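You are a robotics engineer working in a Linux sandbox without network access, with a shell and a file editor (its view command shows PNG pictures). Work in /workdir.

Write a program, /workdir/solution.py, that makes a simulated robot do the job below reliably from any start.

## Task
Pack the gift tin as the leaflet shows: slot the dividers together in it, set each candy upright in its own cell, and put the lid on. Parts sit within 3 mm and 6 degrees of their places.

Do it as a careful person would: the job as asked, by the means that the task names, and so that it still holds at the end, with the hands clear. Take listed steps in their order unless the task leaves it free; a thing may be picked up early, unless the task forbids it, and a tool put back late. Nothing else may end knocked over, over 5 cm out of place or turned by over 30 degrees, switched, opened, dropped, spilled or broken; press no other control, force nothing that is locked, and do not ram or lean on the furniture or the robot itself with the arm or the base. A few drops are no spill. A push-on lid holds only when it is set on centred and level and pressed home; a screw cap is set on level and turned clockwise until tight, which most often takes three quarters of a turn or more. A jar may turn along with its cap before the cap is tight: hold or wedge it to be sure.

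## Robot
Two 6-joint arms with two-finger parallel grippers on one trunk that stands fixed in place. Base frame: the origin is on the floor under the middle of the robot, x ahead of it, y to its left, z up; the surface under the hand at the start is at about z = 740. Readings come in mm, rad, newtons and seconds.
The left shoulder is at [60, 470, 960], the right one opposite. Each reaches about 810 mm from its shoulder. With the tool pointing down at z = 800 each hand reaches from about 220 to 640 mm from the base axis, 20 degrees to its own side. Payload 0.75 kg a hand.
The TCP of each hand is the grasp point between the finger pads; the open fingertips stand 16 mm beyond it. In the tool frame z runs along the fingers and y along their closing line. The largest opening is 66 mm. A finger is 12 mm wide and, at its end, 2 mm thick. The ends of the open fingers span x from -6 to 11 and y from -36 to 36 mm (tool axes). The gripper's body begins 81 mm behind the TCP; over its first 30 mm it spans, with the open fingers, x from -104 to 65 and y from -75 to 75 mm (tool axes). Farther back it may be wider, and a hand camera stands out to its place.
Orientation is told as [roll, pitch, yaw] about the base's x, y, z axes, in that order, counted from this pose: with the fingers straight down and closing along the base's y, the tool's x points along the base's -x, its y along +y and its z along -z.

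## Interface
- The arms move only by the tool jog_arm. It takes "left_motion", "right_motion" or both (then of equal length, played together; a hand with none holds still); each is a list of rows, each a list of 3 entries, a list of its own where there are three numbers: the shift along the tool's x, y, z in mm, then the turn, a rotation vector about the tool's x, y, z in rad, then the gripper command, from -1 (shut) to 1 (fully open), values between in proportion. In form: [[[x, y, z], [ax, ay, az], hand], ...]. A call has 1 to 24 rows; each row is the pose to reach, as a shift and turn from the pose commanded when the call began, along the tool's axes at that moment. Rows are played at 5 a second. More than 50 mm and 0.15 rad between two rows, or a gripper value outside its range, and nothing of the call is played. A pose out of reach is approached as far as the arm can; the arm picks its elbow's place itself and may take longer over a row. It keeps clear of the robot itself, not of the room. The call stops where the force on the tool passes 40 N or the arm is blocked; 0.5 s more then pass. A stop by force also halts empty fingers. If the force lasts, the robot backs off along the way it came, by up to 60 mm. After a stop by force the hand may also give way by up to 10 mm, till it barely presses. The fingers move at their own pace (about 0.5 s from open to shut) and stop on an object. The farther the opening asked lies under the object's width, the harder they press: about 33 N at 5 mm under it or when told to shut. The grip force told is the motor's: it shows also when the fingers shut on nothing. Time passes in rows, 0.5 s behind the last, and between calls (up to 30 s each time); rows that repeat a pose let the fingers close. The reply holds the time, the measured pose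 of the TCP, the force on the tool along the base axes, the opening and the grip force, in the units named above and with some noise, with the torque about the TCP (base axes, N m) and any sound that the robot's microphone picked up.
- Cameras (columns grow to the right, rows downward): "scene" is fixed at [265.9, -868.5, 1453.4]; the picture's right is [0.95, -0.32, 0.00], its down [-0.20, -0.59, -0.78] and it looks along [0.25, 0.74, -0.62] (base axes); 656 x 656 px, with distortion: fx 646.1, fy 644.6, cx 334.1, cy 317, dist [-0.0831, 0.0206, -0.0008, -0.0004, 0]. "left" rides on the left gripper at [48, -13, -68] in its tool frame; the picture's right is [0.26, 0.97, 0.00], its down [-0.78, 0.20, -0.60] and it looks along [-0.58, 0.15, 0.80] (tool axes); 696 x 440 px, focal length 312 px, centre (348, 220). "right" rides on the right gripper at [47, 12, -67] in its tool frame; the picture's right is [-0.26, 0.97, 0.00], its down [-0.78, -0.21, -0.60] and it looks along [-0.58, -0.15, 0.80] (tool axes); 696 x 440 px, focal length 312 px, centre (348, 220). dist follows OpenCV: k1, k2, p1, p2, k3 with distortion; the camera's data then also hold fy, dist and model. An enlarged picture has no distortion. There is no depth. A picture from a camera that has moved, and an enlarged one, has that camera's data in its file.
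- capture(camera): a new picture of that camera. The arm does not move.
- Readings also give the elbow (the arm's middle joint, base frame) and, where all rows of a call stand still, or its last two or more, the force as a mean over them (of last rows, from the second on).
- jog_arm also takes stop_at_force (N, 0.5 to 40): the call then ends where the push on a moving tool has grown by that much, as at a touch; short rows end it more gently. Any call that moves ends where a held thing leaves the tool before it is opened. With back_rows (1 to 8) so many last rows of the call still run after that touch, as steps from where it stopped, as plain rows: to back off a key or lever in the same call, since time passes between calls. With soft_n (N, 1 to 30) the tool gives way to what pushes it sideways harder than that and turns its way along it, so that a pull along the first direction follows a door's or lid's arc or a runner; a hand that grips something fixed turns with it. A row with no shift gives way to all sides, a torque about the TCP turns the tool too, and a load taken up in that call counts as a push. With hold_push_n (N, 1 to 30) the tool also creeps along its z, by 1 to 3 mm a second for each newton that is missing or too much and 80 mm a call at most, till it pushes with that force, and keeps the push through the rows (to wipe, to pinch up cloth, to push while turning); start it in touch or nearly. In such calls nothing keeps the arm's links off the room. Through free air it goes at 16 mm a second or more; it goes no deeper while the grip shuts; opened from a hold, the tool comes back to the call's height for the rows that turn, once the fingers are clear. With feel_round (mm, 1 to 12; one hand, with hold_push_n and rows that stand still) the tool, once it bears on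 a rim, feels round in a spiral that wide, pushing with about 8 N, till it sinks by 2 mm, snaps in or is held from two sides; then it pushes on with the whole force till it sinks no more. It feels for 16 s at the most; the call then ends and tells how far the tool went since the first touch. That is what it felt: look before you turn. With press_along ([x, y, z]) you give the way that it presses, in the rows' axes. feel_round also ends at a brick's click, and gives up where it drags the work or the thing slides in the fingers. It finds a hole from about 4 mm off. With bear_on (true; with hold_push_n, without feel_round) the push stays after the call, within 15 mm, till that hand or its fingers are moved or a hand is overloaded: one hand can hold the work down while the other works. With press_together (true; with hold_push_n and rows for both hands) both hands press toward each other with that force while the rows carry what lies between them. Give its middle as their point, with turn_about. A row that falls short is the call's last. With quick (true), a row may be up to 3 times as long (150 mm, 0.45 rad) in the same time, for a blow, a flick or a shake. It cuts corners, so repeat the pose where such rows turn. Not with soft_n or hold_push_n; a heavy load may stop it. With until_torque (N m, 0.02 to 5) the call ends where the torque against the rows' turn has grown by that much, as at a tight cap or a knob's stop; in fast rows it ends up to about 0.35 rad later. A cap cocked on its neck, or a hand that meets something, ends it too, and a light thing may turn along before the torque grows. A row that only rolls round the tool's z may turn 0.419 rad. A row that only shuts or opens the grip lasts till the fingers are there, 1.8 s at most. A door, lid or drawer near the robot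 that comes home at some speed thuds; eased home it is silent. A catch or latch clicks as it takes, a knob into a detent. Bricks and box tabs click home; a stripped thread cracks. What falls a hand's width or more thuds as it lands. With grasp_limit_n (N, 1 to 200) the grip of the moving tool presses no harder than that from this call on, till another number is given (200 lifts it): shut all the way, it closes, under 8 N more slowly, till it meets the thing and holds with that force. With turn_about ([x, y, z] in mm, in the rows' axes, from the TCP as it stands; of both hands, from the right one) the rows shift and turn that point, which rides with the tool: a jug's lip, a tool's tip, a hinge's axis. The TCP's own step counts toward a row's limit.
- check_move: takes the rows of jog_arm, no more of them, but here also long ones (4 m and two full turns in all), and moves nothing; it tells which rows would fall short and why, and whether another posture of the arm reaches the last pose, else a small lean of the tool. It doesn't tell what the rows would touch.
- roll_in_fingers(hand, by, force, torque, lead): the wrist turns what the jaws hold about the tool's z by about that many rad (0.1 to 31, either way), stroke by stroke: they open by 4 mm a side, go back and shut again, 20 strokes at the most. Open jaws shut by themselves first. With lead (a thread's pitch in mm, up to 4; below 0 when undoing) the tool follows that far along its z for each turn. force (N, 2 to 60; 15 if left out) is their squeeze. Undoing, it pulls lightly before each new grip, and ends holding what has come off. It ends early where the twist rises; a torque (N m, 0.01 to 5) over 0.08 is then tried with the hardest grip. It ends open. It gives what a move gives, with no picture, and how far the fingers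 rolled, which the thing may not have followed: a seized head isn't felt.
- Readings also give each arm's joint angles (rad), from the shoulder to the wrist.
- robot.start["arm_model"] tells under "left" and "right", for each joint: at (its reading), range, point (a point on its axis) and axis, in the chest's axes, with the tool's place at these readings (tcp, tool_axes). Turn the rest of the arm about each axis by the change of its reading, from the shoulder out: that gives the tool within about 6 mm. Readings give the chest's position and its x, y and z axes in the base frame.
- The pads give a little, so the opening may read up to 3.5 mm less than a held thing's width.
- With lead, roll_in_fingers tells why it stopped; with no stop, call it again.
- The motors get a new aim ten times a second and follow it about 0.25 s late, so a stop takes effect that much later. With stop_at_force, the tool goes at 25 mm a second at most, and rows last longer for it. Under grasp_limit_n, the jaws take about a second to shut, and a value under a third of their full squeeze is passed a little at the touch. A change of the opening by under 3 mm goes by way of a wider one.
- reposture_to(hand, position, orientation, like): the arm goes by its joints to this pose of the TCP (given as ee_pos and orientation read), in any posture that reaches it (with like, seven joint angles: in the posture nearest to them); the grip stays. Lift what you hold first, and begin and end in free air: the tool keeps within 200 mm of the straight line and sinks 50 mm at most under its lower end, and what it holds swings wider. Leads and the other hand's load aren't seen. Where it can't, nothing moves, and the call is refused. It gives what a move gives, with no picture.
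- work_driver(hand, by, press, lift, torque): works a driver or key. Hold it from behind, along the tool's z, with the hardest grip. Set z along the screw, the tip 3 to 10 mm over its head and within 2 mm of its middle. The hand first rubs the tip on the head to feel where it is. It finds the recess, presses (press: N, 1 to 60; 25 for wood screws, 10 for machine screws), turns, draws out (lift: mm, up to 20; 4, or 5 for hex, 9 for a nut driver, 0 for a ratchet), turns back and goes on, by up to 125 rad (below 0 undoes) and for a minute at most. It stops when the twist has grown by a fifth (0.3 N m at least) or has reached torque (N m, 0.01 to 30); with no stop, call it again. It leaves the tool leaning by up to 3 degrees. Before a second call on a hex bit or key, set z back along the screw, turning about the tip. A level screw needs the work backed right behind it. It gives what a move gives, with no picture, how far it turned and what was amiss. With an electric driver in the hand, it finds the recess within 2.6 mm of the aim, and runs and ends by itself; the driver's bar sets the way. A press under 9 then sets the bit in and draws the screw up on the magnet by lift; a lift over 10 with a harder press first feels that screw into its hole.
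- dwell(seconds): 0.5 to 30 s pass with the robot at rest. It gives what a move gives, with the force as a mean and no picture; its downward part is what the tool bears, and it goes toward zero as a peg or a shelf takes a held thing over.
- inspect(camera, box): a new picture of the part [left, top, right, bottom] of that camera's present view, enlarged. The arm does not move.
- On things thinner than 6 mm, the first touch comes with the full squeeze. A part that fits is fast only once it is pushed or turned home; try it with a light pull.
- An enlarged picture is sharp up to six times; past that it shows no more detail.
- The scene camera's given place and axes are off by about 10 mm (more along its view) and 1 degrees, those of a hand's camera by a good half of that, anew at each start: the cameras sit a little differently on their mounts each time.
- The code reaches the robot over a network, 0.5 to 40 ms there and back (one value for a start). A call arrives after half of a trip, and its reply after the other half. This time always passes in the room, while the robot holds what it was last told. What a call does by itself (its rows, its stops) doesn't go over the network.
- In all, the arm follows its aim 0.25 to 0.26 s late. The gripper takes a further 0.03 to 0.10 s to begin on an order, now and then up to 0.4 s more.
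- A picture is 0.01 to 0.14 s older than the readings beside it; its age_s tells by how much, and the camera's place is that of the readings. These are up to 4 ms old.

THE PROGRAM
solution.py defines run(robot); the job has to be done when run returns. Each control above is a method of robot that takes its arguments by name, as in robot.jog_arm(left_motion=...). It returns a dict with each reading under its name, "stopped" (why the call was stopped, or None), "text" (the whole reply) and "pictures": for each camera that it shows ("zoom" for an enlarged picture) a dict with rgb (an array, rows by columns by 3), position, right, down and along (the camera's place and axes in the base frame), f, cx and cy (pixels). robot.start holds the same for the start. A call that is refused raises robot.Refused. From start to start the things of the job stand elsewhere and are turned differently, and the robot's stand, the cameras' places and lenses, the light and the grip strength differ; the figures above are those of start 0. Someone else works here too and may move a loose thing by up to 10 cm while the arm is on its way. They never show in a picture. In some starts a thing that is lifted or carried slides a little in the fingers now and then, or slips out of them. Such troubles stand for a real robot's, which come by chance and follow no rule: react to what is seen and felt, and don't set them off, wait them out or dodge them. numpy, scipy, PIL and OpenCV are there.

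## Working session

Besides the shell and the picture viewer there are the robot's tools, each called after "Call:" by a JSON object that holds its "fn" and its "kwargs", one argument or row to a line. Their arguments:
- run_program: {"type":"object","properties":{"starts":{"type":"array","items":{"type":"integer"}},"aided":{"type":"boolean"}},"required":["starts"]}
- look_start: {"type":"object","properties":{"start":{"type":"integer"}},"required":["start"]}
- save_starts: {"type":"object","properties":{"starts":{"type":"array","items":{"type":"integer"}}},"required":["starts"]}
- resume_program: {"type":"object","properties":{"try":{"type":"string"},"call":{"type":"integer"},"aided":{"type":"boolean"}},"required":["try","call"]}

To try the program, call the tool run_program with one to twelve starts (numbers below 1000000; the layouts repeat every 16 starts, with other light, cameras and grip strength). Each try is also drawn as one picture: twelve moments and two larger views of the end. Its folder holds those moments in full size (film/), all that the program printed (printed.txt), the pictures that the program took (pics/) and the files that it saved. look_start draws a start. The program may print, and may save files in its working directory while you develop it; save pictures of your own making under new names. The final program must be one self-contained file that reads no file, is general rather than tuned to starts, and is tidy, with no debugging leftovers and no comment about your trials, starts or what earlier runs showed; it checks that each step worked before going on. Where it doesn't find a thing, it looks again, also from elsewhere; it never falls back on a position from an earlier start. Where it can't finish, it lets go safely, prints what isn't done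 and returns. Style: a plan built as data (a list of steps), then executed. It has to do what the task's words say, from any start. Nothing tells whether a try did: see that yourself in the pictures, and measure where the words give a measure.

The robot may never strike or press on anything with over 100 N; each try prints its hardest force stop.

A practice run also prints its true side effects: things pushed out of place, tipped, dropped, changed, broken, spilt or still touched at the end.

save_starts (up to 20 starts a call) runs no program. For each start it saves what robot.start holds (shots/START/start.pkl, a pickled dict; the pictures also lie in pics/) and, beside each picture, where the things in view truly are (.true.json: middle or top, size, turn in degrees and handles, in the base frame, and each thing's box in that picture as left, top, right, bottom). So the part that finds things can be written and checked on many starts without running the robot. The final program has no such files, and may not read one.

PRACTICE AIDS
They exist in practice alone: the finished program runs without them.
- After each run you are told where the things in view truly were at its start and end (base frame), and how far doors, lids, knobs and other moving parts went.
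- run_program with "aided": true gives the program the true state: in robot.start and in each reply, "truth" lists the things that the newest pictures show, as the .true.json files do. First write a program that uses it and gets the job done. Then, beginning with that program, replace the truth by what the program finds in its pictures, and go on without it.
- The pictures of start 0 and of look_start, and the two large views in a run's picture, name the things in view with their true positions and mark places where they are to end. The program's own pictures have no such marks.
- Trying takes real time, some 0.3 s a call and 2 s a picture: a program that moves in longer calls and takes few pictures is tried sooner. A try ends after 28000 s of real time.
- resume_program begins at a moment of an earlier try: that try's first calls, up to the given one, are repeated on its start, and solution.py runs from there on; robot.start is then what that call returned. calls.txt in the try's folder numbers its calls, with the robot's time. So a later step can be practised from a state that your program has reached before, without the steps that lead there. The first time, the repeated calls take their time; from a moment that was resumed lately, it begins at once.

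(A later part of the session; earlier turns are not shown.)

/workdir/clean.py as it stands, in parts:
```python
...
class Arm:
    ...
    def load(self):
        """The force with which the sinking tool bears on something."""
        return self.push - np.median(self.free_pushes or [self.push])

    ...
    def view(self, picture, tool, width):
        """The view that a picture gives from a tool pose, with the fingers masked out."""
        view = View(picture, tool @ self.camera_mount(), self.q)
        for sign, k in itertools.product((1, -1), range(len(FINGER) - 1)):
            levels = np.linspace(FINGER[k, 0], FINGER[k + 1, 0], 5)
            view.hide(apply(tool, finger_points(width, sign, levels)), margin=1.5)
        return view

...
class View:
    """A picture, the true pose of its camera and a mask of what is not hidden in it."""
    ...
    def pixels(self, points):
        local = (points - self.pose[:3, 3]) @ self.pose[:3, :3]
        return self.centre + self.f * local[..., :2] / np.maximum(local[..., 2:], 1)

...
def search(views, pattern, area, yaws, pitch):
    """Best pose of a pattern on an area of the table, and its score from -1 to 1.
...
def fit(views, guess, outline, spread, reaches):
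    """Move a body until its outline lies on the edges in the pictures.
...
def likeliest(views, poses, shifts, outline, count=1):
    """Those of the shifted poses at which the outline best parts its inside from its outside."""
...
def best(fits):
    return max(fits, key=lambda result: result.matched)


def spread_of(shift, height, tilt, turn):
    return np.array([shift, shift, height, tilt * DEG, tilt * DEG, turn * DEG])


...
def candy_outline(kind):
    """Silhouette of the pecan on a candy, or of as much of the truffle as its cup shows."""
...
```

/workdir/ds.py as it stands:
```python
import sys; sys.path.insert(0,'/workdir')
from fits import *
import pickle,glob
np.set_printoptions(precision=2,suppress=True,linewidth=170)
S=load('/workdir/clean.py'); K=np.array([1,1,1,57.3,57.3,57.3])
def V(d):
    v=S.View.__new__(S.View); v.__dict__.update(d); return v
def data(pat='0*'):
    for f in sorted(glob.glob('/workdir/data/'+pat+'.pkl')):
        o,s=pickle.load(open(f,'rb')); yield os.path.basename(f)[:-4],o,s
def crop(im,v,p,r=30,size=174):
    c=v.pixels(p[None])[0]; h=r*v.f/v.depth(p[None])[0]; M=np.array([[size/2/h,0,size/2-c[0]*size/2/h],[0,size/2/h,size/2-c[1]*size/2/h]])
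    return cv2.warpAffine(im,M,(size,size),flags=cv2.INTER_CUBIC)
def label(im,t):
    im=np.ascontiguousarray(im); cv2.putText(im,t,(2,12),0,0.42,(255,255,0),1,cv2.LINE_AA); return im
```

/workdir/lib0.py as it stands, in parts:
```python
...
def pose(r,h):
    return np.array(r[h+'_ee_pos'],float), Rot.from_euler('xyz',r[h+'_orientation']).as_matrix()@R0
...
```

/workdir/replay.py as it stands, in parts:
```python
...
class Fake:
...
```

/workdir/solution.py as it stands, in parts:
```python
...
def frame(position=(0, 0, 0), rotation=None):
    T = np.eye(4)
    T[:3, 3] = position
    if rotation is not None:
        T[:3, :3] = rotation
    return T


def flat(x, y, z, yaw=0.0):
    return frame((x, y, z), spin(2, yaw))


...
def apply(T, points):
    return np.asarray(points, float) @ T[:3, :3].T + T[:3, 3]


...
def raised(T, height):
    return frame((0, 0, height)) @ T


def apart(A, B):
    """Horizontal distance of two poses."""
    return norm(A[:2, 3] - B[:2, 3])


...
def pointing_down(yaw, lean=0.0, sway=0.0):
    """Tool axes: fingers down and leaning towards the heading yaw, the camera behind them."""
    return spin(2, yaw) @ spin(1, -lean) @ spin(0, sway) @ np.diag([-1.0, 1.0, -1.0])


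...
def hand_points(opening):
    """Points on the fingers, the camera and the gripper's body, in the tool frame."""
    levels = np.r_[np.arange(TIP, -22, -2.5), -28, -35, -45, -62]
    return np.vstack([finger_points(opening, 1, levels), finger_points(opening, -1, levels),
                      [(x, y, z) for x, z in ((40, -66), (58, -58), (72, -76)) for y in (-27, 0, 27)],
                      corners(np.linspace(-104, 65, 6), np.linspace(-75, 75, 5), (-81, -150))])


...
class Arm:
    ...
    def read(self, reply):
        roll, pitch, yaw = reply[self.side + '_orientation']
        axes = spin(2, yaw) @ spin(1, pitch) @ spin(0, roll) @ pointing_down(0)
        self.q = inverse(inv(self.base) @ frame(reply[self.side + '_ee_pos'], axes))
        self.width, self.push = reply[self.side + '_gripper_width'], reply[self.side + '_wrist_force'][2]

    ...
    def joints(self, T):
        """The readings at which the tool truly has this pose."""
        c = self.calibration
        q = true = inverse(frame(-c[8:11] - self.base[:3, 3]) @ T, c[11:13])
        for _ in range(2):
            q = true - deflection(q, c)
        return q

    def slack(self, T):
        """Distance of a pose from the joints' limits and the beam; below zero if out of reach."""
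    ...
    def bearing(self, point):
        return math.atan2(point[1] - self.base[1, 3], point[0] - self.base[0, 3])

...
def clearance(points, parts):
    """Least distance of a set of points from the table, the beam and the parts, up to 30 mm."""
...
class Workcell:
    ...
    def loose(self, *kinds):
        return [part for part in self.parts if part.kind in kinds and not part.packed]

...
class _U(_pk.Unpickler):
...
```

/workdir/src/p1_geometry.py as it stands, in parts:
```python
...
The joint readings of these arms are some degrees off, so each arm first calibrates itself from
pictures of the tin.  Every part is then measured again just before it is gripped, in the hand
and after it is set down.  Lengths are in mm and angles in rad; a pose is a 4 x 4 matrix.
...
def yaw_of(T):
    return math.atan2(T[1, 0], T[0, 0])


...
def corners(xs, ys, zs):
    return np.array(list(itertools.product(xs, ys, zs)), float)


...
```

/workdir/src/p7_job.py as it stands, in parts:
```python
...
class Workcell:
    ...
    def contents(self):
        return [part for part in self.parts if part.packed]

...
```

```bash
cd /workdir && grep -v '~' runs/039_start103/notes.txt | sed -n '/^.531. == pack praline 1 0/,/== review/p' | grep 'transfer\|TRUE\|sits\|put \|gripped' | sed 's/ z18//g; s/ t0//g' | cut -c1-135
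```

```text
[531] transfer right praline [ 533.93 -160.8 ] -> [409.13  47.74] lean -15 [ 1.    1.05  0.82 -0.09  1.03 -2.62]
[542]    gripped praline 33.2 [-0.21  1.06 -0.72  0.17 -0.3   0.15] [ 0.01 -0.19  1.8 ]
[569]    put praline [ 0.67  0.06  2.58  0.3   0.04 -0.02] 2.2
[574] TRUE pral[-1  1](1.7 -0.3 y-5) pral[1 0](0.3 0.0 y2) pral[-1  0](0.7 -0.0 y-1)
[574]    sits praline [ 0.59 -0.13  0.   -0.05  0.09  2.34]
[574] transfer right praline [ 682.17 -230.25] -> [ 510. -220.] lean 30 [ 0.34  0.65  1.71  0.83  0.55 -1.52]
[585]    gripped praline 32.1 [ 0.63 -0.28 -0.97 -0.2   0.19 -0.09] [ 0.39 -0.04  0.23]
[593]    put praline [ 0.28 -0.28  0.73 -0.09 -0.02 -0.05] 2.7
[596] transfer right praline [ 510.28 -220.28] -> [407.91  -4.35] lean -10 [ 0.98  1.13  0.65 -0.13  1.39 -1.27]
[607]    gripped praline 32.2 [ 0.45  0.18 -0.45  0.07  0.08  0.01] [-0.16  0.29  1.09]
[632]    put praline [-0.42 -0.29  2.33 -0.26 -0.22 -0.  ] 0.7
[637] TRUE pral[-1  1](1.7 -0.3 y-5) pral[1 0](1.3 1.0 y3) pral[-1  0](0.7 -0.0 y-1) pral[ 1 -1](0.2 2.4 y7)
[637]    sits praline [0.76 1.74 0.   0.07 0.05 7.74]
[637] transfer left praline [406.65  -6.69] -> [405.86  -8.41] lean 20 [-0.99  0.85  1.27  0.14  0.66 -0.13]
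[651]    gripped praline 32.5 [ 0.08 -0.27 -0.87  0.01 -0.05 -0.09] [-0.42  1.61  0.36]
[670]    put praline [-0.07 -0.15  1.67  0.11 -0.53  0.03] -0.3
[676] TRUE pral[-1  1](1.7 -0.3 y-5) pral[1 0](1.3 1.0 y3) pral[-1  0](0.7 -0.0 y-1) pral[ 1 -1](0.3 0.4 y1)
[676]    sits praline [ 0.39 -0.25  0.   -0.61  0.13  0.9 ]
[676] transfer left chocolate [ 430.32 -140.31] -> [330. 180.] lean 40 [-0.5   0.61  1.97 -0.89  0.86  2.35]
[690]    gripped chocolate 33.0 [-0.99 -0.61  0.68 -0.11 -0.08 -0.22] [ 1.08 -0.27  0.66]
[700]    put chocolate [ 1.44  0.13  0.79  0.62 -0.68  0.12] 5.0
[703] transfer left chocolate [330.83 178.82] -> [407.57  98.13] lean -15 [-0.96  0.83  1.28  0.39  1.08  1.18]
[716]    gripped chocolate 32.5 [ 0.78  0.74  2.55 -0.25 -0.3  -0.49] [-0.04 -0.03  0.06]
[741]    put chocolate [ 0.69 -0.06  2.21  0.06  0.12 -0.01] 0.5
[746] TRUE choc[1 1](-0.5 -2.3 y2)
[746]    sits chocolate [ 1.06  1.71  0.    0.02 -0.02  2.47]
[746] transfer right chocolate [594.62  -0.97] -> [ 430. -140.] lean 40 [ 1.    0.84  1.41 -0.74  1.13  2.11]
[759]    gripped chocolate 32.4 [-0.88 -0.56 -0.26 -0.1   0.49 -0.27] [-1.46 -0.57  0.04]
[770]    put chocolate [ 0.7   0.51 -0.41 -0.27 -0.19 -0.31] 3.6
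[773] transfer right chocolate [ 430.79 -140.35] -> [289.4   -5.09] lean -15 [1.08 1.03 0.87 0.09 1.48 0.21]
[784]    gripped chocolate 32.6 [-0.32 -0.64 -0.17 -0.07 -0.13 -0.06] [-0.12  0.    0.48]
[809]    put chocolate [-1.26  0.72  1.42  0.11 -0.13  0.16] -0.3
[814] TRUE choc[1 1](-0.4 -1.3 y2) choc[-1 -1](0.5 0.3 y4)
[814]    sits chocolate [ 0.3   0.03  0.    0.02 -0.01  3.53]
[814] transfer right divinity [ 651.31 -322.89] -> [348.49 101.2 ] lean -20 [1.04 1.05 0.85 0.24 0.92 2.53]
[829]    gripped divinity 33.0 [-1.15  0.21  0.17 -0.17 -0.13  0.01] [ 0.03 -0.45  1.63]
[848]    put divinity [ 0.39  0.15  4.02  0.14 -0.45 -0.09] 3.1
[853] TRUE divi[0 1](-2.8 -0.4 y3)
[853]    sits divinity [-2.28 -0.62  0.   -0.15 -0.    2.63]
[853] transfer left divinity [346.78  99.83] -> [349.07 100.39] lean 0 [-0.94  0.69  1.54  0.1   0.91 -2.49]
[867]    gripped divinity 33.2 [-0.05 -0.08 -0.28  0.21  0.09 -0.3 ] [ 0.1  -0.03  0.19]
[881]    put divinity [ 0.28  0.13  3.24 -0.21 -0.31  0.21] -0.3
[886] TRUE divi[0 1](-0.9 1.7 y3)
[886]    sits divinity [-0.45  0.46 -0.01 -0.91 -0.12  3.07]
[886] transfer right divinity [568.8 -89.5] -> [ 430. -140.] lean -20 [ 0.81  0.61  1.72 -0.36  0.55 -2.2 ]
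[902]    gripped divinity 32.5 [-2.35  1.32  2.73 -0.25 -0.55 -0.41] [0.07 0.26 0.55]
[911]    put divinity [ 0.64 -0.04 -0.57  0.32 -0.19 -0.  ] 3.6
[914] transfer right divinity [ 430.64 -140.04] -> [345.54  -5.38] lean 0 [ 1.01  0.9   1.08  0.03  1.14 -0.53]
[926]    gripped divinity 33.1 [ 0.85  0.49  0.65 -0.04 -0.01  0.04] [ 0.59 -0.33  0.38]
[946]    put divinity [-0.17 -0.38  1.66 -0.03 -0.03  0.22] 1.1
[952] TRUE divi[0 1](-0.9 1.7 y3) divi[ 0 -1](-0.2 1.3 y-1)
[952]    sits divinity [ 0.26  0.2   0.   -0.01 -0.   -1.17]
[952] transfer right truffle [ 429.96 -219.79] -> [347.28  48.08] lean -15 [1.01 0.91 1.11 0.21 0.88 2.51]
[964]    gripped truffle 32.3 [-0.12 -0.42 -0.57 -0.05 -0.08 -0.34] [-0.47  0.09  0.61]
[988]    put truffle [ 0.07 -1.2   2.65 -0.13 -0.17  0.18] -0.9
[993] TRUE foil[0 0](-2.0 0.9 y105)
[993]    sits truffle [-0.4  -1.75 -0.    0.02 -0.06  0.07]
```

```bash
cd /workdir && cat > tmp/trk.py <<'EOF'
import sys,pickle,numpy as np
log=pickle.load(open(f'/workdir/runs/{sys.argv[1]}/log.pkl','rb')); last=None
pts=np.array(eval(sys.argv[3]),float)
for k,(n,a,r) in enumerate(log):
    T=r.get('truth')
    if not T or k<int(sys.argv[2]): continue
    tin=[t for t in T if t['name']=='gift tin']
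    row=[(tuple(t['centre'][:2]),t['yaw']) for t in tin]
    for p in pts: row+=[(tuple(t['centre'][:2]),t['yaw']) for t in T if np.hypot(*(np.array(t['centre'][:2])-p))<10 and t['centre'][2]<762]
    if len(row)==1+len(pts) and row!=last: print(k,n,str(row).replace('.0','')); last=row
EOF
python tmp/trk.py 039_start103 528 "[(291,52),(408,51)]" | head -30
```

```text
561 jog_arm [((353, 50), 180), ((295, 50), 179), ((411, 49), -177)]
563 jog_arm [((353, 50), 180), ((295, 50), 179), ((411, 48), -177)]
564 jog_arm [((353, 50), 180), ((295, 50), 179), ((412, 50), -178)]
633 jog_arm [((352, 47), 179), ((294, 48), 178), ((412, 47), -178)]
742 jog_arm [((353, 49), 179), ((295, 50), 179), ((412, 48), -178)]
809 jog_arm [((353, 49), 179), ((295, 50), 178), ((412, 48), -178)]
810 jog_arm [((351, 49), 178), ((294, 50), 178), ((411, 48), -179)]
1041 jog_arm [((349, 52), 178), ((292, 51), 178), ((409, 50), -179)]
1088 jog_arm [((349, 52), 178), ((292, 51), 178), ((409, 50), -178)]
1117 jog_arm [((348, 53), 178), ((291, 52), 178), ((408, 51), -178)]
1140 jog_arm [((348, 53), 178), ((292, 52), 178), ((408, 51), -178)]
1142 jog_arm [((348, 53), 178), ((292, 52), 178), ((409, 51), -178)]
1143 jog_arm [((348, 53), 178), ((291, 52), 178), ((408, 51), -178)]
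1144 jog_arm [((347, 53), 178), ((291, 52), 178), ((408, 51), -178)]
```

```bash
cd /workdir && cat > tmp/ov.py <<'EOF'
import sys,glob,re,pickle,numpy as np
res={}
for d in sorted(glob.glob('/workdir/runs/039*')):
    log=pickle.load(open(d+'/log.pkl','rb')); L=[l for l in open(d+'/notes.txt') if '~' not in l]; kind=None; g=False
    for l in L:
        m=re.search(r'\] transfer (\w+) ([a-z ]+) \[',l)
        if m: side,kind=m.groups(); g=False
        if 'gripped' in l: g=True
        if g and 'fit tin' in l:
            k=int(l[1:l.index(']')]); g=False
            if log[k][0]=='inspect' and log[k][2][side+'_gripper_width']<40: res.setdefault('candy' if 'div' not in kind.replace('divin','') and kind!='lid' else kind,[]).append([*log[k][2][side+'_ee_pos'],int(l.split()[3])])
for k,v in res.items():
    v=np.array(v); print(k,len(v),'x pct',np.percentile(v[:,0],[0,10,25,50,75,100]).round(),'z',np.percentile(v[:,2],[0,50,100]).round(),'matched',np.percentile(v[:,3],[0,10,50]))
EOF
python tmp/ov.py; python - <<'EOF'
from PIL import Image
im=Image.open('/workdir/runs/039_start108/film.png'); print(im.size)
im.crop((0,im.size[1]*55//100,im.size[0],im.size[1])).resize((900,int(im.size[1]*0.45*900/im.size[0]))).save('/workdir/tmp/f.png')
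EOF
```

```text
(1280, 1000)Traceback (most recent call last):
  File "/workdir/tmp/ov.py", line 11, in <module>
    if log[k][0]=='inspect' and log[k][2][side+'_gripper_width']<40: res.setdefault('candy' if 'div' not in kind.replace('divin','') and kind!='lid' else kind,[]).append([*log[k][2][side+'_ee_pos'],int(l.split()[3])])
                                ~~~~~~~~~^^^^^^^^^^^^^^^^^^^^^^^
KeyError: 'left_gripper_width'
```

View /workdir/tmp/f.png

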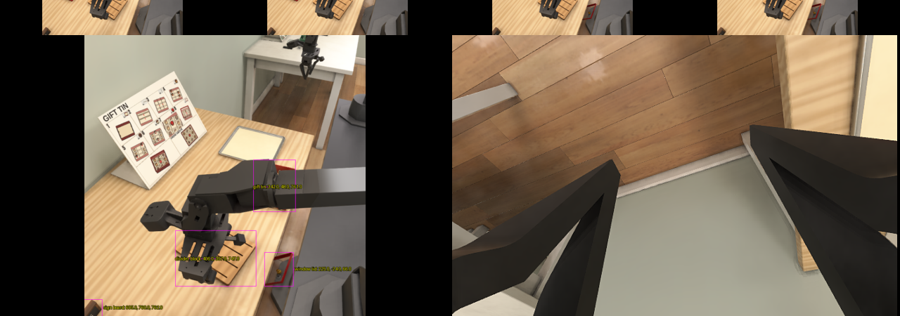

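```bash
cd /workdir && sed -i 's/log\[k\]\[2\]/log[k-1][2]/g' tmp/ov.py && python tmp/ov.py; cat > tmp/far.py <<'EOF'
import sys; sys.path.insert(0,'/workdir')
from ds import *
import glob,base64,zlib,io,numpy as np,time
S=load('/workdir/solution.py')
class Rec: start=pickle.load(open('/workdir/shots/0/start.pkl','rb'))
S.REC=Rec
def state(run,i):
    f=glob.glob(f'/workdir/runs/{run}/state_{i:02d}_*')[0]
    P,first,Rec.start,Rec.n=S._U(io.BytesIO(zlib.decompress(base64.b64decode(open(f).read())))).load(); return P
if __name__=='__main__':
  P=state('039_start109',11)
  c=[p for p in P.loose('chocolate')][0]; c.pose=S.flat(672,-8,740,1.0)
  for a in P.arms:
    print(a.side,a.calibration[8:13].round(1),(a.calibration[:6]/S.DEG).round(1),S.apart(a.base,c.pose))
    for lean in(45,50,55,60):
        T=S.frame(c.pose[:3,3]+(0,0,17.5),S.pointing_down(a.bearing(c.pose[:3,3]),lean*S.DEG))@S.frame((0,0,4.5-S.TIP))
        print(lean,a.joints(T).round(2),'%.2f %.2f'%(a.slack(T),a.slack(S.raised(T,60))),'room %.1f'%S.clearance(S.apply(T,S.hand_points(48.)),[p for p in P.parts if p is not c]))
EOF
python tmp/far.py
```

```text
long divider 25 x pct [258. 263. 272. 324. 395. 421.] z [845. 886. 952.] matched [ 78.  108.6 156. ]
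short divider 24 x pct [250. 320. 327. 378. 400. 425.] z [844. 852. 950.] matched [ 77.  114.9 151.5]
candy 104 x pct [242. 283. 308. 344. 373. 476.] z [840. 867. 947.] matched [ 68.  101.4 166. ]
lid 25 x pct [218. 244. 268. 278. 354. 388.] z [881. 905. 989.] matched [ 52.   78.8 115. ]
left [-0.2  4.1  0.6  0.4  0.7] [-0.4  0.1 -0.3 -1.4 -2.4 -1.4] 776.5487750296178
45 [-0.66  1.46  0.21  0.03  0.74  0.02] -0.25 -0.21 room 10.3
50 [-0.66  1.48  0.21  0.03  0.63  0.01] -0.27 -0.21 room 10.2
55 [-0.66  1.51  0.21  0.03  0.52  0.01] -0.30 -0.11 room 9.6
60 [-0.66  1.41  0.47  0.04  0.27  0.  ] -0.20 -0.03 room -0.4
right [ 0.2 -4.1 -0.1  1.3  1.9] [-0.7 -0.1 -0.6  0.4  0.9 -1.7] 766.8037558593463
45 [ 0.66  1.46  0.21 -0.01  0.69  0.04] -0.25 -0.21 room 10.3
50 [ 0.66  1.47  0.23 -0.02  0.57  0.04] -0.26 -0.07 room 10.2
55 [ 0.66  1.33  0.56 -0.02  0.28  0.05] -0.12 0.02 room 9.6
60 [ 0.66  1.3   0.68 -0.05  0.11  0.07] -0.09 0.05 room -0.4
```

```bash
cd /workdir && cat > tmp/lh.py <<'EOF'
import sys,glob,re,numpy as np
np.set_printoptions(precision=2,suppress=True,linewidth=170)
num=lambda l:[float(x) for x in re.findall(r'-?\d+\.?\d*',l[l.index(']')+1:])]
B=[];H=[]
for d in sorted(glob.glob('/workdir/runs/03[7-9]*')):
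    L=[l for l in open(d+'/notes.txt') if '~' not in l and 'TRUE' not in l]
    i=[k for k,l in enumerate(L) if 'gripped lid' in l]
    for k in i:
        s=L[k:k+6]
        if len(s)==6 and 'fit tin' in s[2] and 'fit tin' in s[4] and 'hover' in s[5]: B.append(num(s[2])); H.append(num(s[4]))
for n,v in(('behold',B),('hover',H)):
    v=np.array(v); print(n,len(v),'matched',np.percentile(v[:,0],[0,10,50]),'share',np.percentile(v[:,1],[0,10,50]),'xy',np.percentile(np.hypot(v[:,2],v[:,3]),[50,90,100]),'z',np.percentile(abs(v[:,4]),[50,100]),'yaw',np.percentile(abs(v[:,7]),[50,90,100]))
EOF
python tmp/lh.py
```

```text
behold 36 matched [ 50.   59.5 101. ] share [0.83 0.87 0.97] xy [1.02 2.06 2.21] z [0.36 1.35] yaw [0.08 0.24 0.28]
hover 36 matched [20.  23.5 47. ] share [0.33 0.47 0.81] xy [0.56 0.92 2.08] z [0.23 0.85] yaw [0.08 0.17 0.23]
```

```bash
cd /workdir && cat > tmp/acc.py <<'EOF'
import sys; sys.path.insert(0,'/workdir')
from tmp.far import *
np.set_printoptions(precision=2,suppress=True,linewidth=170); inv=np.linalg.inv
rows=[]
for d in sorted(glob.glob('/workdir/runs/03[789]*')):
    fs=glob.glob(d+'/state_16_*')
    if not fs: continue
    P=state(d.split('/')[-1],16); log=pickle.load(open(d+'/log.pkl','rb'))
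    T=max((r['truth'] for n,a,r in log[Rec.n-10:Rec.n+1] if r.get('truth')),key=len)
    tin=[t for t in T if t['name']=='gift tin']
    if not tin: continue
    F=S.flat(*tin[0]['centre'][:2],740,tin[0]['yaw']*S.DEG)
    if (inv(F)@P.tin.pose)[0,0]<0: F=F@S.HALF_TURN
    for p in P.contents():
        if p.kind not in S.CANDIES: continue
        m=(inv(P.tin.pose)@p.pose); 
        c=[t for t in T if np.linalg.norm(S.apply(inv(F),t['centre'])[:2]-m[:2,3])<8 and t['centre'][2]<760 and 'div'+'ider' not in t['name']]
        if not c: continue
        t=S.apply(inv(F),c[0]['centre'])[:2]; dy=((S.yaw_of(m)-(c[0]['yaw']*S.DEG-S.yaw_of(F)))/S.DEG+90)%180-90
        rows.append((int(d[-2:]),list(S.CANDIES).index(p.kind),*p.place[:2,3],*(m[:2,3]-t),dy,np.linalg.norm(m[:2,3]-p.place[:2,3]),*(F[:2,:2]@(m[:2,3]-t))))
R=np.array(rows); print(len(R))
for k,n in enumerate(S.CANDIES):
    r=R[R[:,1]==k]; out=(r[:,4:6]*r[:,2:4]).sum(1)/np.maximum(np.linalg.norm(r[:,2:4],axis=1),1)
    print(n,len(r),'sd',r[:,4:6].std(0),'mean world',r[:,8:10].mean(0),'outward %.2f'%out.mean(),'yaw sd %.2f'%r[:,6].std(),'max',abs(r[:,4:6]).max(0))
print('measured offsets pct',np.percentile(R[:,7],[50,75,90,95,99]))
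EOF
python tmp/acc.py
```

```text
270
praline 120 sd [0.43 0.5 ] mean world [ 0.08 -0.06] outward -0.11 yaw sd 0.42 max [1.36 1.36]
chocolate 60 sd [0.59 0.57] mean world [ 0.04 -0.04] outward -0.03 yaw sd 1.78 max [1.22 1.4 ]
divinity 60 sd [0.48 0.48] mean world [ 0.14 -0.16] outward -0.06 yaw sd 0.42 max [1.31 1.25]
truffle 30 sd [0.32 0.45] mean world [ 0.05 -0.  ] outward 0.00 yaw sd 54.37 max [0.76 0.97]
measured offsets pct [0.88 1.3  1.88 2.09 2.85]
```

```bash
cd /workdir && cat >> tmp/acc.py <<'EOF'
r=R[R[:,1]==1]; print('choc yaw resid',np.sort(r[:,6]).round(1))
print('worst',r[np.argsort(-abs(r[:,6]))[:6]][:,[0,2,3,4,5,6]])
import re
Y={}
for d in sorted(glob.glob('/workdir/runs/03[789]*')):
    L=open(d+'/notes.txt').read().split('\n'); last=[l for l in L if ' TRUE' in l][-1].replace('[',' ').replace(']',' ')
    for m in re.findall(r'(\w+) +(-?\d) +(-?\d) \((\S+) (\S+) z(\S+) y(\S+) t(\S+)\)',last):
        if m[0] in('pral','choc','divi'): Y.setdefault(m[0],[]).append(abs(int(float(m[6]))))
for k,v in Y.items(): print(k,np.bincount(np.minimum(v,8)))
print('over 2.2:',R[R[:,7]>2.2][:,[0,1,2,3,7]])
EOF
python tmp/acc.py | tail -18
```

```text
 [ 88.   -58.67 -53.33   0.83   0.46  -7.76]
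 [ 90.   -58.67 -53.33  -1.22   0.48   1.75]
 [  1.   -58.67 -53.33   0.89  -0.31  -1.62]
 [  7.   -58.67 -53.33  -0.58  -0.43   1.44]
 [ 96.    58.67  53.33   0.09  -0.37   1.27]]
pral [62 59 13  7  2  0  0  0  1]
divi [38 16  4  1  1]
choc [25 23  9  6  0  1]
over 2.2: [[ 67.     0.   -58.67  53.33   2.8 ]
 [ 67.     0.   -58.67   0.     2.24]
 [ 76.     0.   -58.67  -0.     2.78]
 [ 79.     0.   -58.67  53.33   3.85]
 [ 79.     0.   -58.67   0.     3.27]
 [ 79.     0.    58.67 -53.33   2.95]
 [ 81.     0.    58.67 -53.33   2.23]
 [ 91.     0.    58.67 -53.33   2.26]
 [ 91.     2.     0.    53.33   2.29]
 [  2.     0.    58.67   0.     2.43]]
```

```bash
cd /workdir && python tmp/acc.py | grep -A9 'choc yaw' | cut -c1-200 | sed -n '1p;3,6p'; grep -v '~' runs/037_start88/notes.txt | grep 'choc\|== review' | grep -v 'stock\|confirm\|gripped' | sed 's/.*TRUE.*choc\[-1 -1\]/TRUE choc/' | cut -c1-110 | tail -14
```

```text
choc yaw resid [-10.2  -7.8  -1.6  -1.2  -1.1  -1.   -1.   -0.9  -0.9  -0.8  -0.7  -0.7  -0.7  -0.7  -0.6  -0.6  -0.6  -0.6  -0.6  -0.6  -0.6  -0.6  -0.5  -0.3  -0.3  -0.2  -0.2  -0.2
   1.    1.3   1.4   1.7]
worst [[ 82.   -58.67 -53.33   0.2    0.75 -10.21]
 [ 88.   -58.67 -53.33   0.83   0.46  -7.76]
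 [ 90.   -58.67 -53.33  -1.22   0.48   1.75]
[874]    sits chocolate [ 0.42  0.75  0.    0.01 -0.   -6.73]
[874] transfer left chocolate [302.16 -56.31] -> [301.74 -57.05] lean -20 [-1.03  0.92  1.12 -0.41  0.98 -1.85
[879]    fit chocolate 48 0.8 [-0.42  1.01  0.    0.   -0.   11.41]
[906]    put chocolate [-0.07 -0.32  1.11 -0.13  0.14 -0.14] -1.0
[911]    fit chocolate 54 0.9 [ 1.73 -1.32  0.   -0.    0.   -1.46]
TRUE choc(1.6 -0.7 z18 y-3 t0)
[911]    sits chocolate [ 1.66 -1.65  0.01 -0.42  0.03 -1.6 ]
[911] transfer right chocolate [300.61 -58.03] -> [298.98 -56.34] lean -20 [1.01 0.94 1.07 0.07 1.51 0.12]
[916]    fit chocolate 55 0.92 [ 0.88  0.72 -0.   -0.   -0.   -1.25]
[945]    put chocolate [ 0.13  0.51  0.25  0.09 -0.25 -0.01] 1.1
[951]    fit chocolate 52 0.87 [-0.56  0.08  0.   -0.    0.   -1.72]
TRUE choc(-0.4 1.3 z18 y-3 t0)
[951]    sits chocolate [-0.42  0.6   0.01  0.67 -0.02 -1.72]
TRUE choc(-0.4 1.3 z18 y-3 t0) divi[ 0 -1](-0.1 0.3 z18 y0 t0) pral[1 0](-0.6 -1.0 z18 y0 t0) wind[0 0](1.0 1.
```

```bash
cd /workdir && cat > tmp/ch.py <<'EOF'
import sys,re; sys.path.insert(0,'/workdir')
from tmp.far import *
from PIL import Image
import cv2
np.set_printoptions(precision=2,suppress=True,linewidth=170); inv=np.linalg.inv
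def cases(pat='03[789]*'):
  for d in sorted(glob.glob('/workdir/runs/'+pat)):
    if not glob.glob(d+'/state_16_*'): continue
    P=state(d.split('/')[-1],16); n=Rec.n; log=pickle.load(open(d+'/log.pkl','rb')); L=[l for l in open(d+'/notes.txt') if '~' not in l]
    i=[k for k,l in enumerate(L) if '== review' in l][0]
    ks=[int(l[1:l.index(']')]) for l in L[i:i+14] if 'fit chocolate' in l and int(l[1:l.index(']')])<=n]
    T=max((r['truth'] for _,a,r in log[n-10:n+1] if r.get('truth')),key=len)
    for k,p in zip(ks,[p for p in P.contents() if p.kind=='chocolate']):
        f=glob.glob(d+f'/pics/{k:03d}_*png')
        if not f: continue
        pic=dict(log[k][2]['pictures']['zoom']); pic['rgb']=np.array(Image.open(f[0]).convert('RGB')); a=P.right
        t=min((t for t in T if 'choc' in t['name']),key=lambda t:np.linalg.norm(np.array(t['centre'][:2])-p.pose[:2,3]))
        tin=[t for t in T if t['name']=='gift tin'][0]
        yaw=S.yaw_of(P.tin.pose)+(t['yaw']-tin['yaw'])*S.DEG
        yield d[-2:],a.view(pic,a.tool,a.width),p,yaw,P
def crop(v,p):
    (pts,_,_),f,c=S.candy_outline('chocolate')(v,p); u=v.pixels(S.apply(p,pts)); m=u.mean(0).astype(int); r=int(np.ptp(u,axis=0).max()*.9)
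    im=np.clip(v.rgb*1.6,0,255).astype(np.uint8); w=np.clip(128+900*f(v.rgb.astype(float)),0,255).astype(np.uint8); w=np.dstack([w]*3)
    for x in u: cv2.circle(w,tuple(x.round().astype(int).tolist()),1,(0,255,0),-1)
    return np.vstack([cv2.resize(cv2.getRectSubPix(i,(2*r,2*r),tuple(m.tolist())),(200,200)) for i in(im,w)])
if __name__=='__main__':
    C=list(cases()); pickle.dump([(s,v.__dict__,p.pose,y) for s,v,p,y,P in C],open('/workdir/tmp/ch.pkl','wb'))
    e=np.array([((S.yaw_of(p.pose)-y)/S.DEG+90)%180-90 for s,v,p,y,P in C]); o=np.argsort(-abs(e))[:5]; print(len(C),[(C[k][0],e[k].round(1)) for k in o])
    Image.fromarray(np.hstack([crop(C[k][1],C[k][2].pose) for k in o])).save('/workdir/tmp/f.png')
EOF
python tmp/ch.py
```

```text
6 [('92', np.float64(-1.0)), ('95', np.float64(1.0)), ('99', np.float64(-0.8)), ('08', np.float64(-0.6)), ('92', np.float64(-0.2))]
```

View /workdir/tmp/f.png

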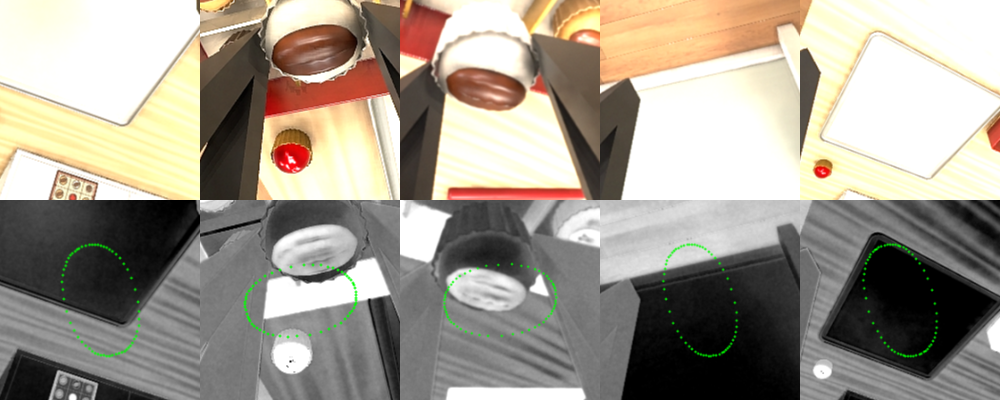

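```bash
cd /workdir && cat replay.py | head -30; ls runs/037_start88/pics | sed -n '1,8p'; ls runs/037_start88/pics | wc -l
```

```text
import pickle,glob,numpy as np
from PIL import Image
class Done(BaseException): pass
class Fake:
    replay=True
    class Refused(Exception): pass
    def __init__(s,d,stop=10**9):
        s.d=d; s.log=pickle.load(open(d+'/log.pkl','rb')); s.i=0; s.stop=stop
        fs=sorted((f for f in glob.glob(d+'/pics/*.png') if not f.split('/')[-1].startswith('000_')),key=lambda f:int(f.split('/')[-1].split('_')[0]))
        s.file=dict(zip([i for i,(n,a,r) in enumerate(s.log) if i and r.get('pictures')],fs))
        s.start=s.get(0)
    def get(s,i):
        r=dict(s.log[i][2])
        if r.get('pictures'):
            r['pictures']={c:dict(p,rgb=np.array(Image.open(s.file[i] if i else f'{s.d}/pics/000_{c}.png').convert('RGB'))) for c,p in r['pictures'].items()}
        return r
    def __getattr__(s,name):
        def call(**k):
            # skips or repeats moves so that the pictures stay in step
            if s.i+1>=min(len(s.log),s.stop): raise Done()
            if name in('capture','inspect'):
                s.i+=1
                while s.log[s.i][0] not in('capture','inspect'):
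                    s.i+=1
                    if s.i>=len(s.log): raise Done()
                return s.get(s.i)
            if s.log[s.i+1][0] in('capture','inspect'):
                j=s.i
                while s.log[j][0] in('capture','inspect'): j-=1
                return s.log[j][2]
000_left.json
000_left.png
000_right.json
000_right.png
000_scene.json
000_scene.png
003_left.json
003_left.png
354
```

```bash
cd /workdir && python - <<'EOF'
s=open('tmp/ch.py').read()
s=s.replace("f=glob.glob(d+f'/pics/{k:03d}_*png')","f=[Fake(d).file[k]]").replace("import cv2\n","import cv2\nfrom replay import Fake\n")
open('tmp/ch.py','w').write(s)
EOF
timeout 300 python tmp/ch.py
```

```text
60 [('82', np.float64(-10.2)), ('88', np.float64(-7.8)), ('90', np.float64(1.7)), ('01', np.float64(-1.6)), ('07', np.float64(1.4))]
```

View /workdir/tmp/f.png

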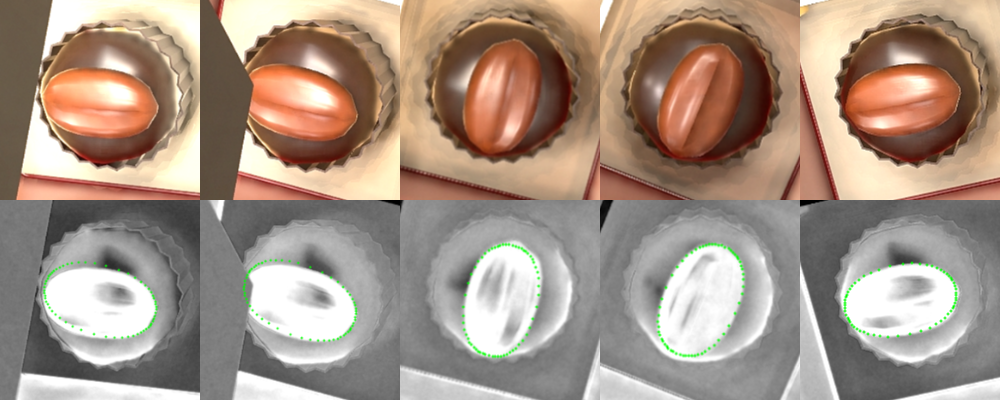

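```bash
cd /workdir && cat > tmp/ch2.py <<'EOF'
import sys; sys.path.insert(0,'/workdir')
from tmp.far import *
np.set_printoptions(precision=1,suppress=True,linewidth=170)
C=pickle.load(open('/workdir/tmp/ch.pkl','rb'))
def V(d):
    v=S.View.__new__(S.View); v.__dict__.update(d); return v
def f2(views,guess,kind,reach,turn,step,count,reaches):
    steps,outline=np.arange(-reach,reach+.1,1.5),S.candy_outline(kind)
    rough=S.likeliest(views,[guess@S.flat(0,0,0,y*S.DEG) for y in np.arange(-turn,turn+1,step)],S.corners(steps,steps,[0]),outline,count)
    return S.best(S.fit(views,r,outline,S.spread_of(3,.1,.1,15),reaches) for r in rough)
for args in((15,1,(2.5,1.5,1)),(15,3,(2.5,1.5,1)),(7.5,3,(2.5,1.5,1)),(15,1,(2.5,2,1.5,1,1))):
    rng=np.random.default_rng(0); E=[]; M=[]; t=time.time()
    for s,d,p,y in C:
        for _ in range(3):
            g=S.flat(*(p[:3,3]+np.r_[rng.normal(0,1,2),0]),y+rng.normal(0,3)*S.DEG); r=f2([V(d)],g,'chocolate',12,30,*args)
            E.append(((S.yaw_of(r.pose)-y)/S.DEG+90)%180-90); M.append((r.matched,r.in_sight))
    E=np.array(E); o=np.argsort(-abs(E))[:7]; print(args,'sd %.2f'%E.std(),[(C[k//3][0],round(E[k],1),M[k]) for k in o],'matched pct',np.percentile(np.array(M)[:,0],[2,10,50]),'%.2fs'%((time.time()-t)/len(E)))
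EOF
timeout 400 python tmp/ch2.py | sed 's/np.float64//g'
```

```text
(15, 1, (2.5, 1.5, 1)) sd 5.59 [('06', (-35.8), (0, 0)), ('06', (-32.5), (0, 0)), ('06', (-30.4), (0, 0)), ('06', (-30.3), (0, 0)), ('06', (-27.5), (0, 0)), ('06', (-26.8), (0, 0)), ('82', (-8.6), (31, 34))] matched pct [ 0.  45.  57.5] 0.02s
(15, 3, (2.5, 1.5, 1)) sd 5.54 [('06', (-35.8), (0, 0)), ('06', (-32.5), (0, 0)), ('06', (-30.4), (0, 0)), ('06', (-30.3), (0, 0)), ('06', (-27.5), (0, 0)), ('06', (-26.8), (0, 0)), ('05', (-3.4), (55, 60))] matched pct [ 0.  49.8 58. ] 0.03s
(7.5, 3, (2.5, 1.5, 1)) sd 5.58 [('06', (-35.8), (0, 0)), ('06', (-32.5), (0, 0)), ('06', (-30.4), (0, 0)), ('06', (-30.3), (0, 0)), ('06', (-27.5), (0, 0)), ('06', (-26.8), (0, 0)), ('01', (3.5), (36, 60))] matched pct [ 0.  48.9 58. ] 0.04s
(15, 1, (2.5, 2, 1.5, 1, 1)) sd 5.56 [('06', (-35.8), (0, 0)), ('06', (-32.5), (0, 0)), ('06', (-30.4), (0, 0)), ('06', (-30.3), (0, 0)), ('06', (-27.5), (0, 0)), ('06', (-26.8), (0, 0)), ('82', (-7.3), (32, 34))] matched pct [ 0. 48. 58.] 0.02s
```

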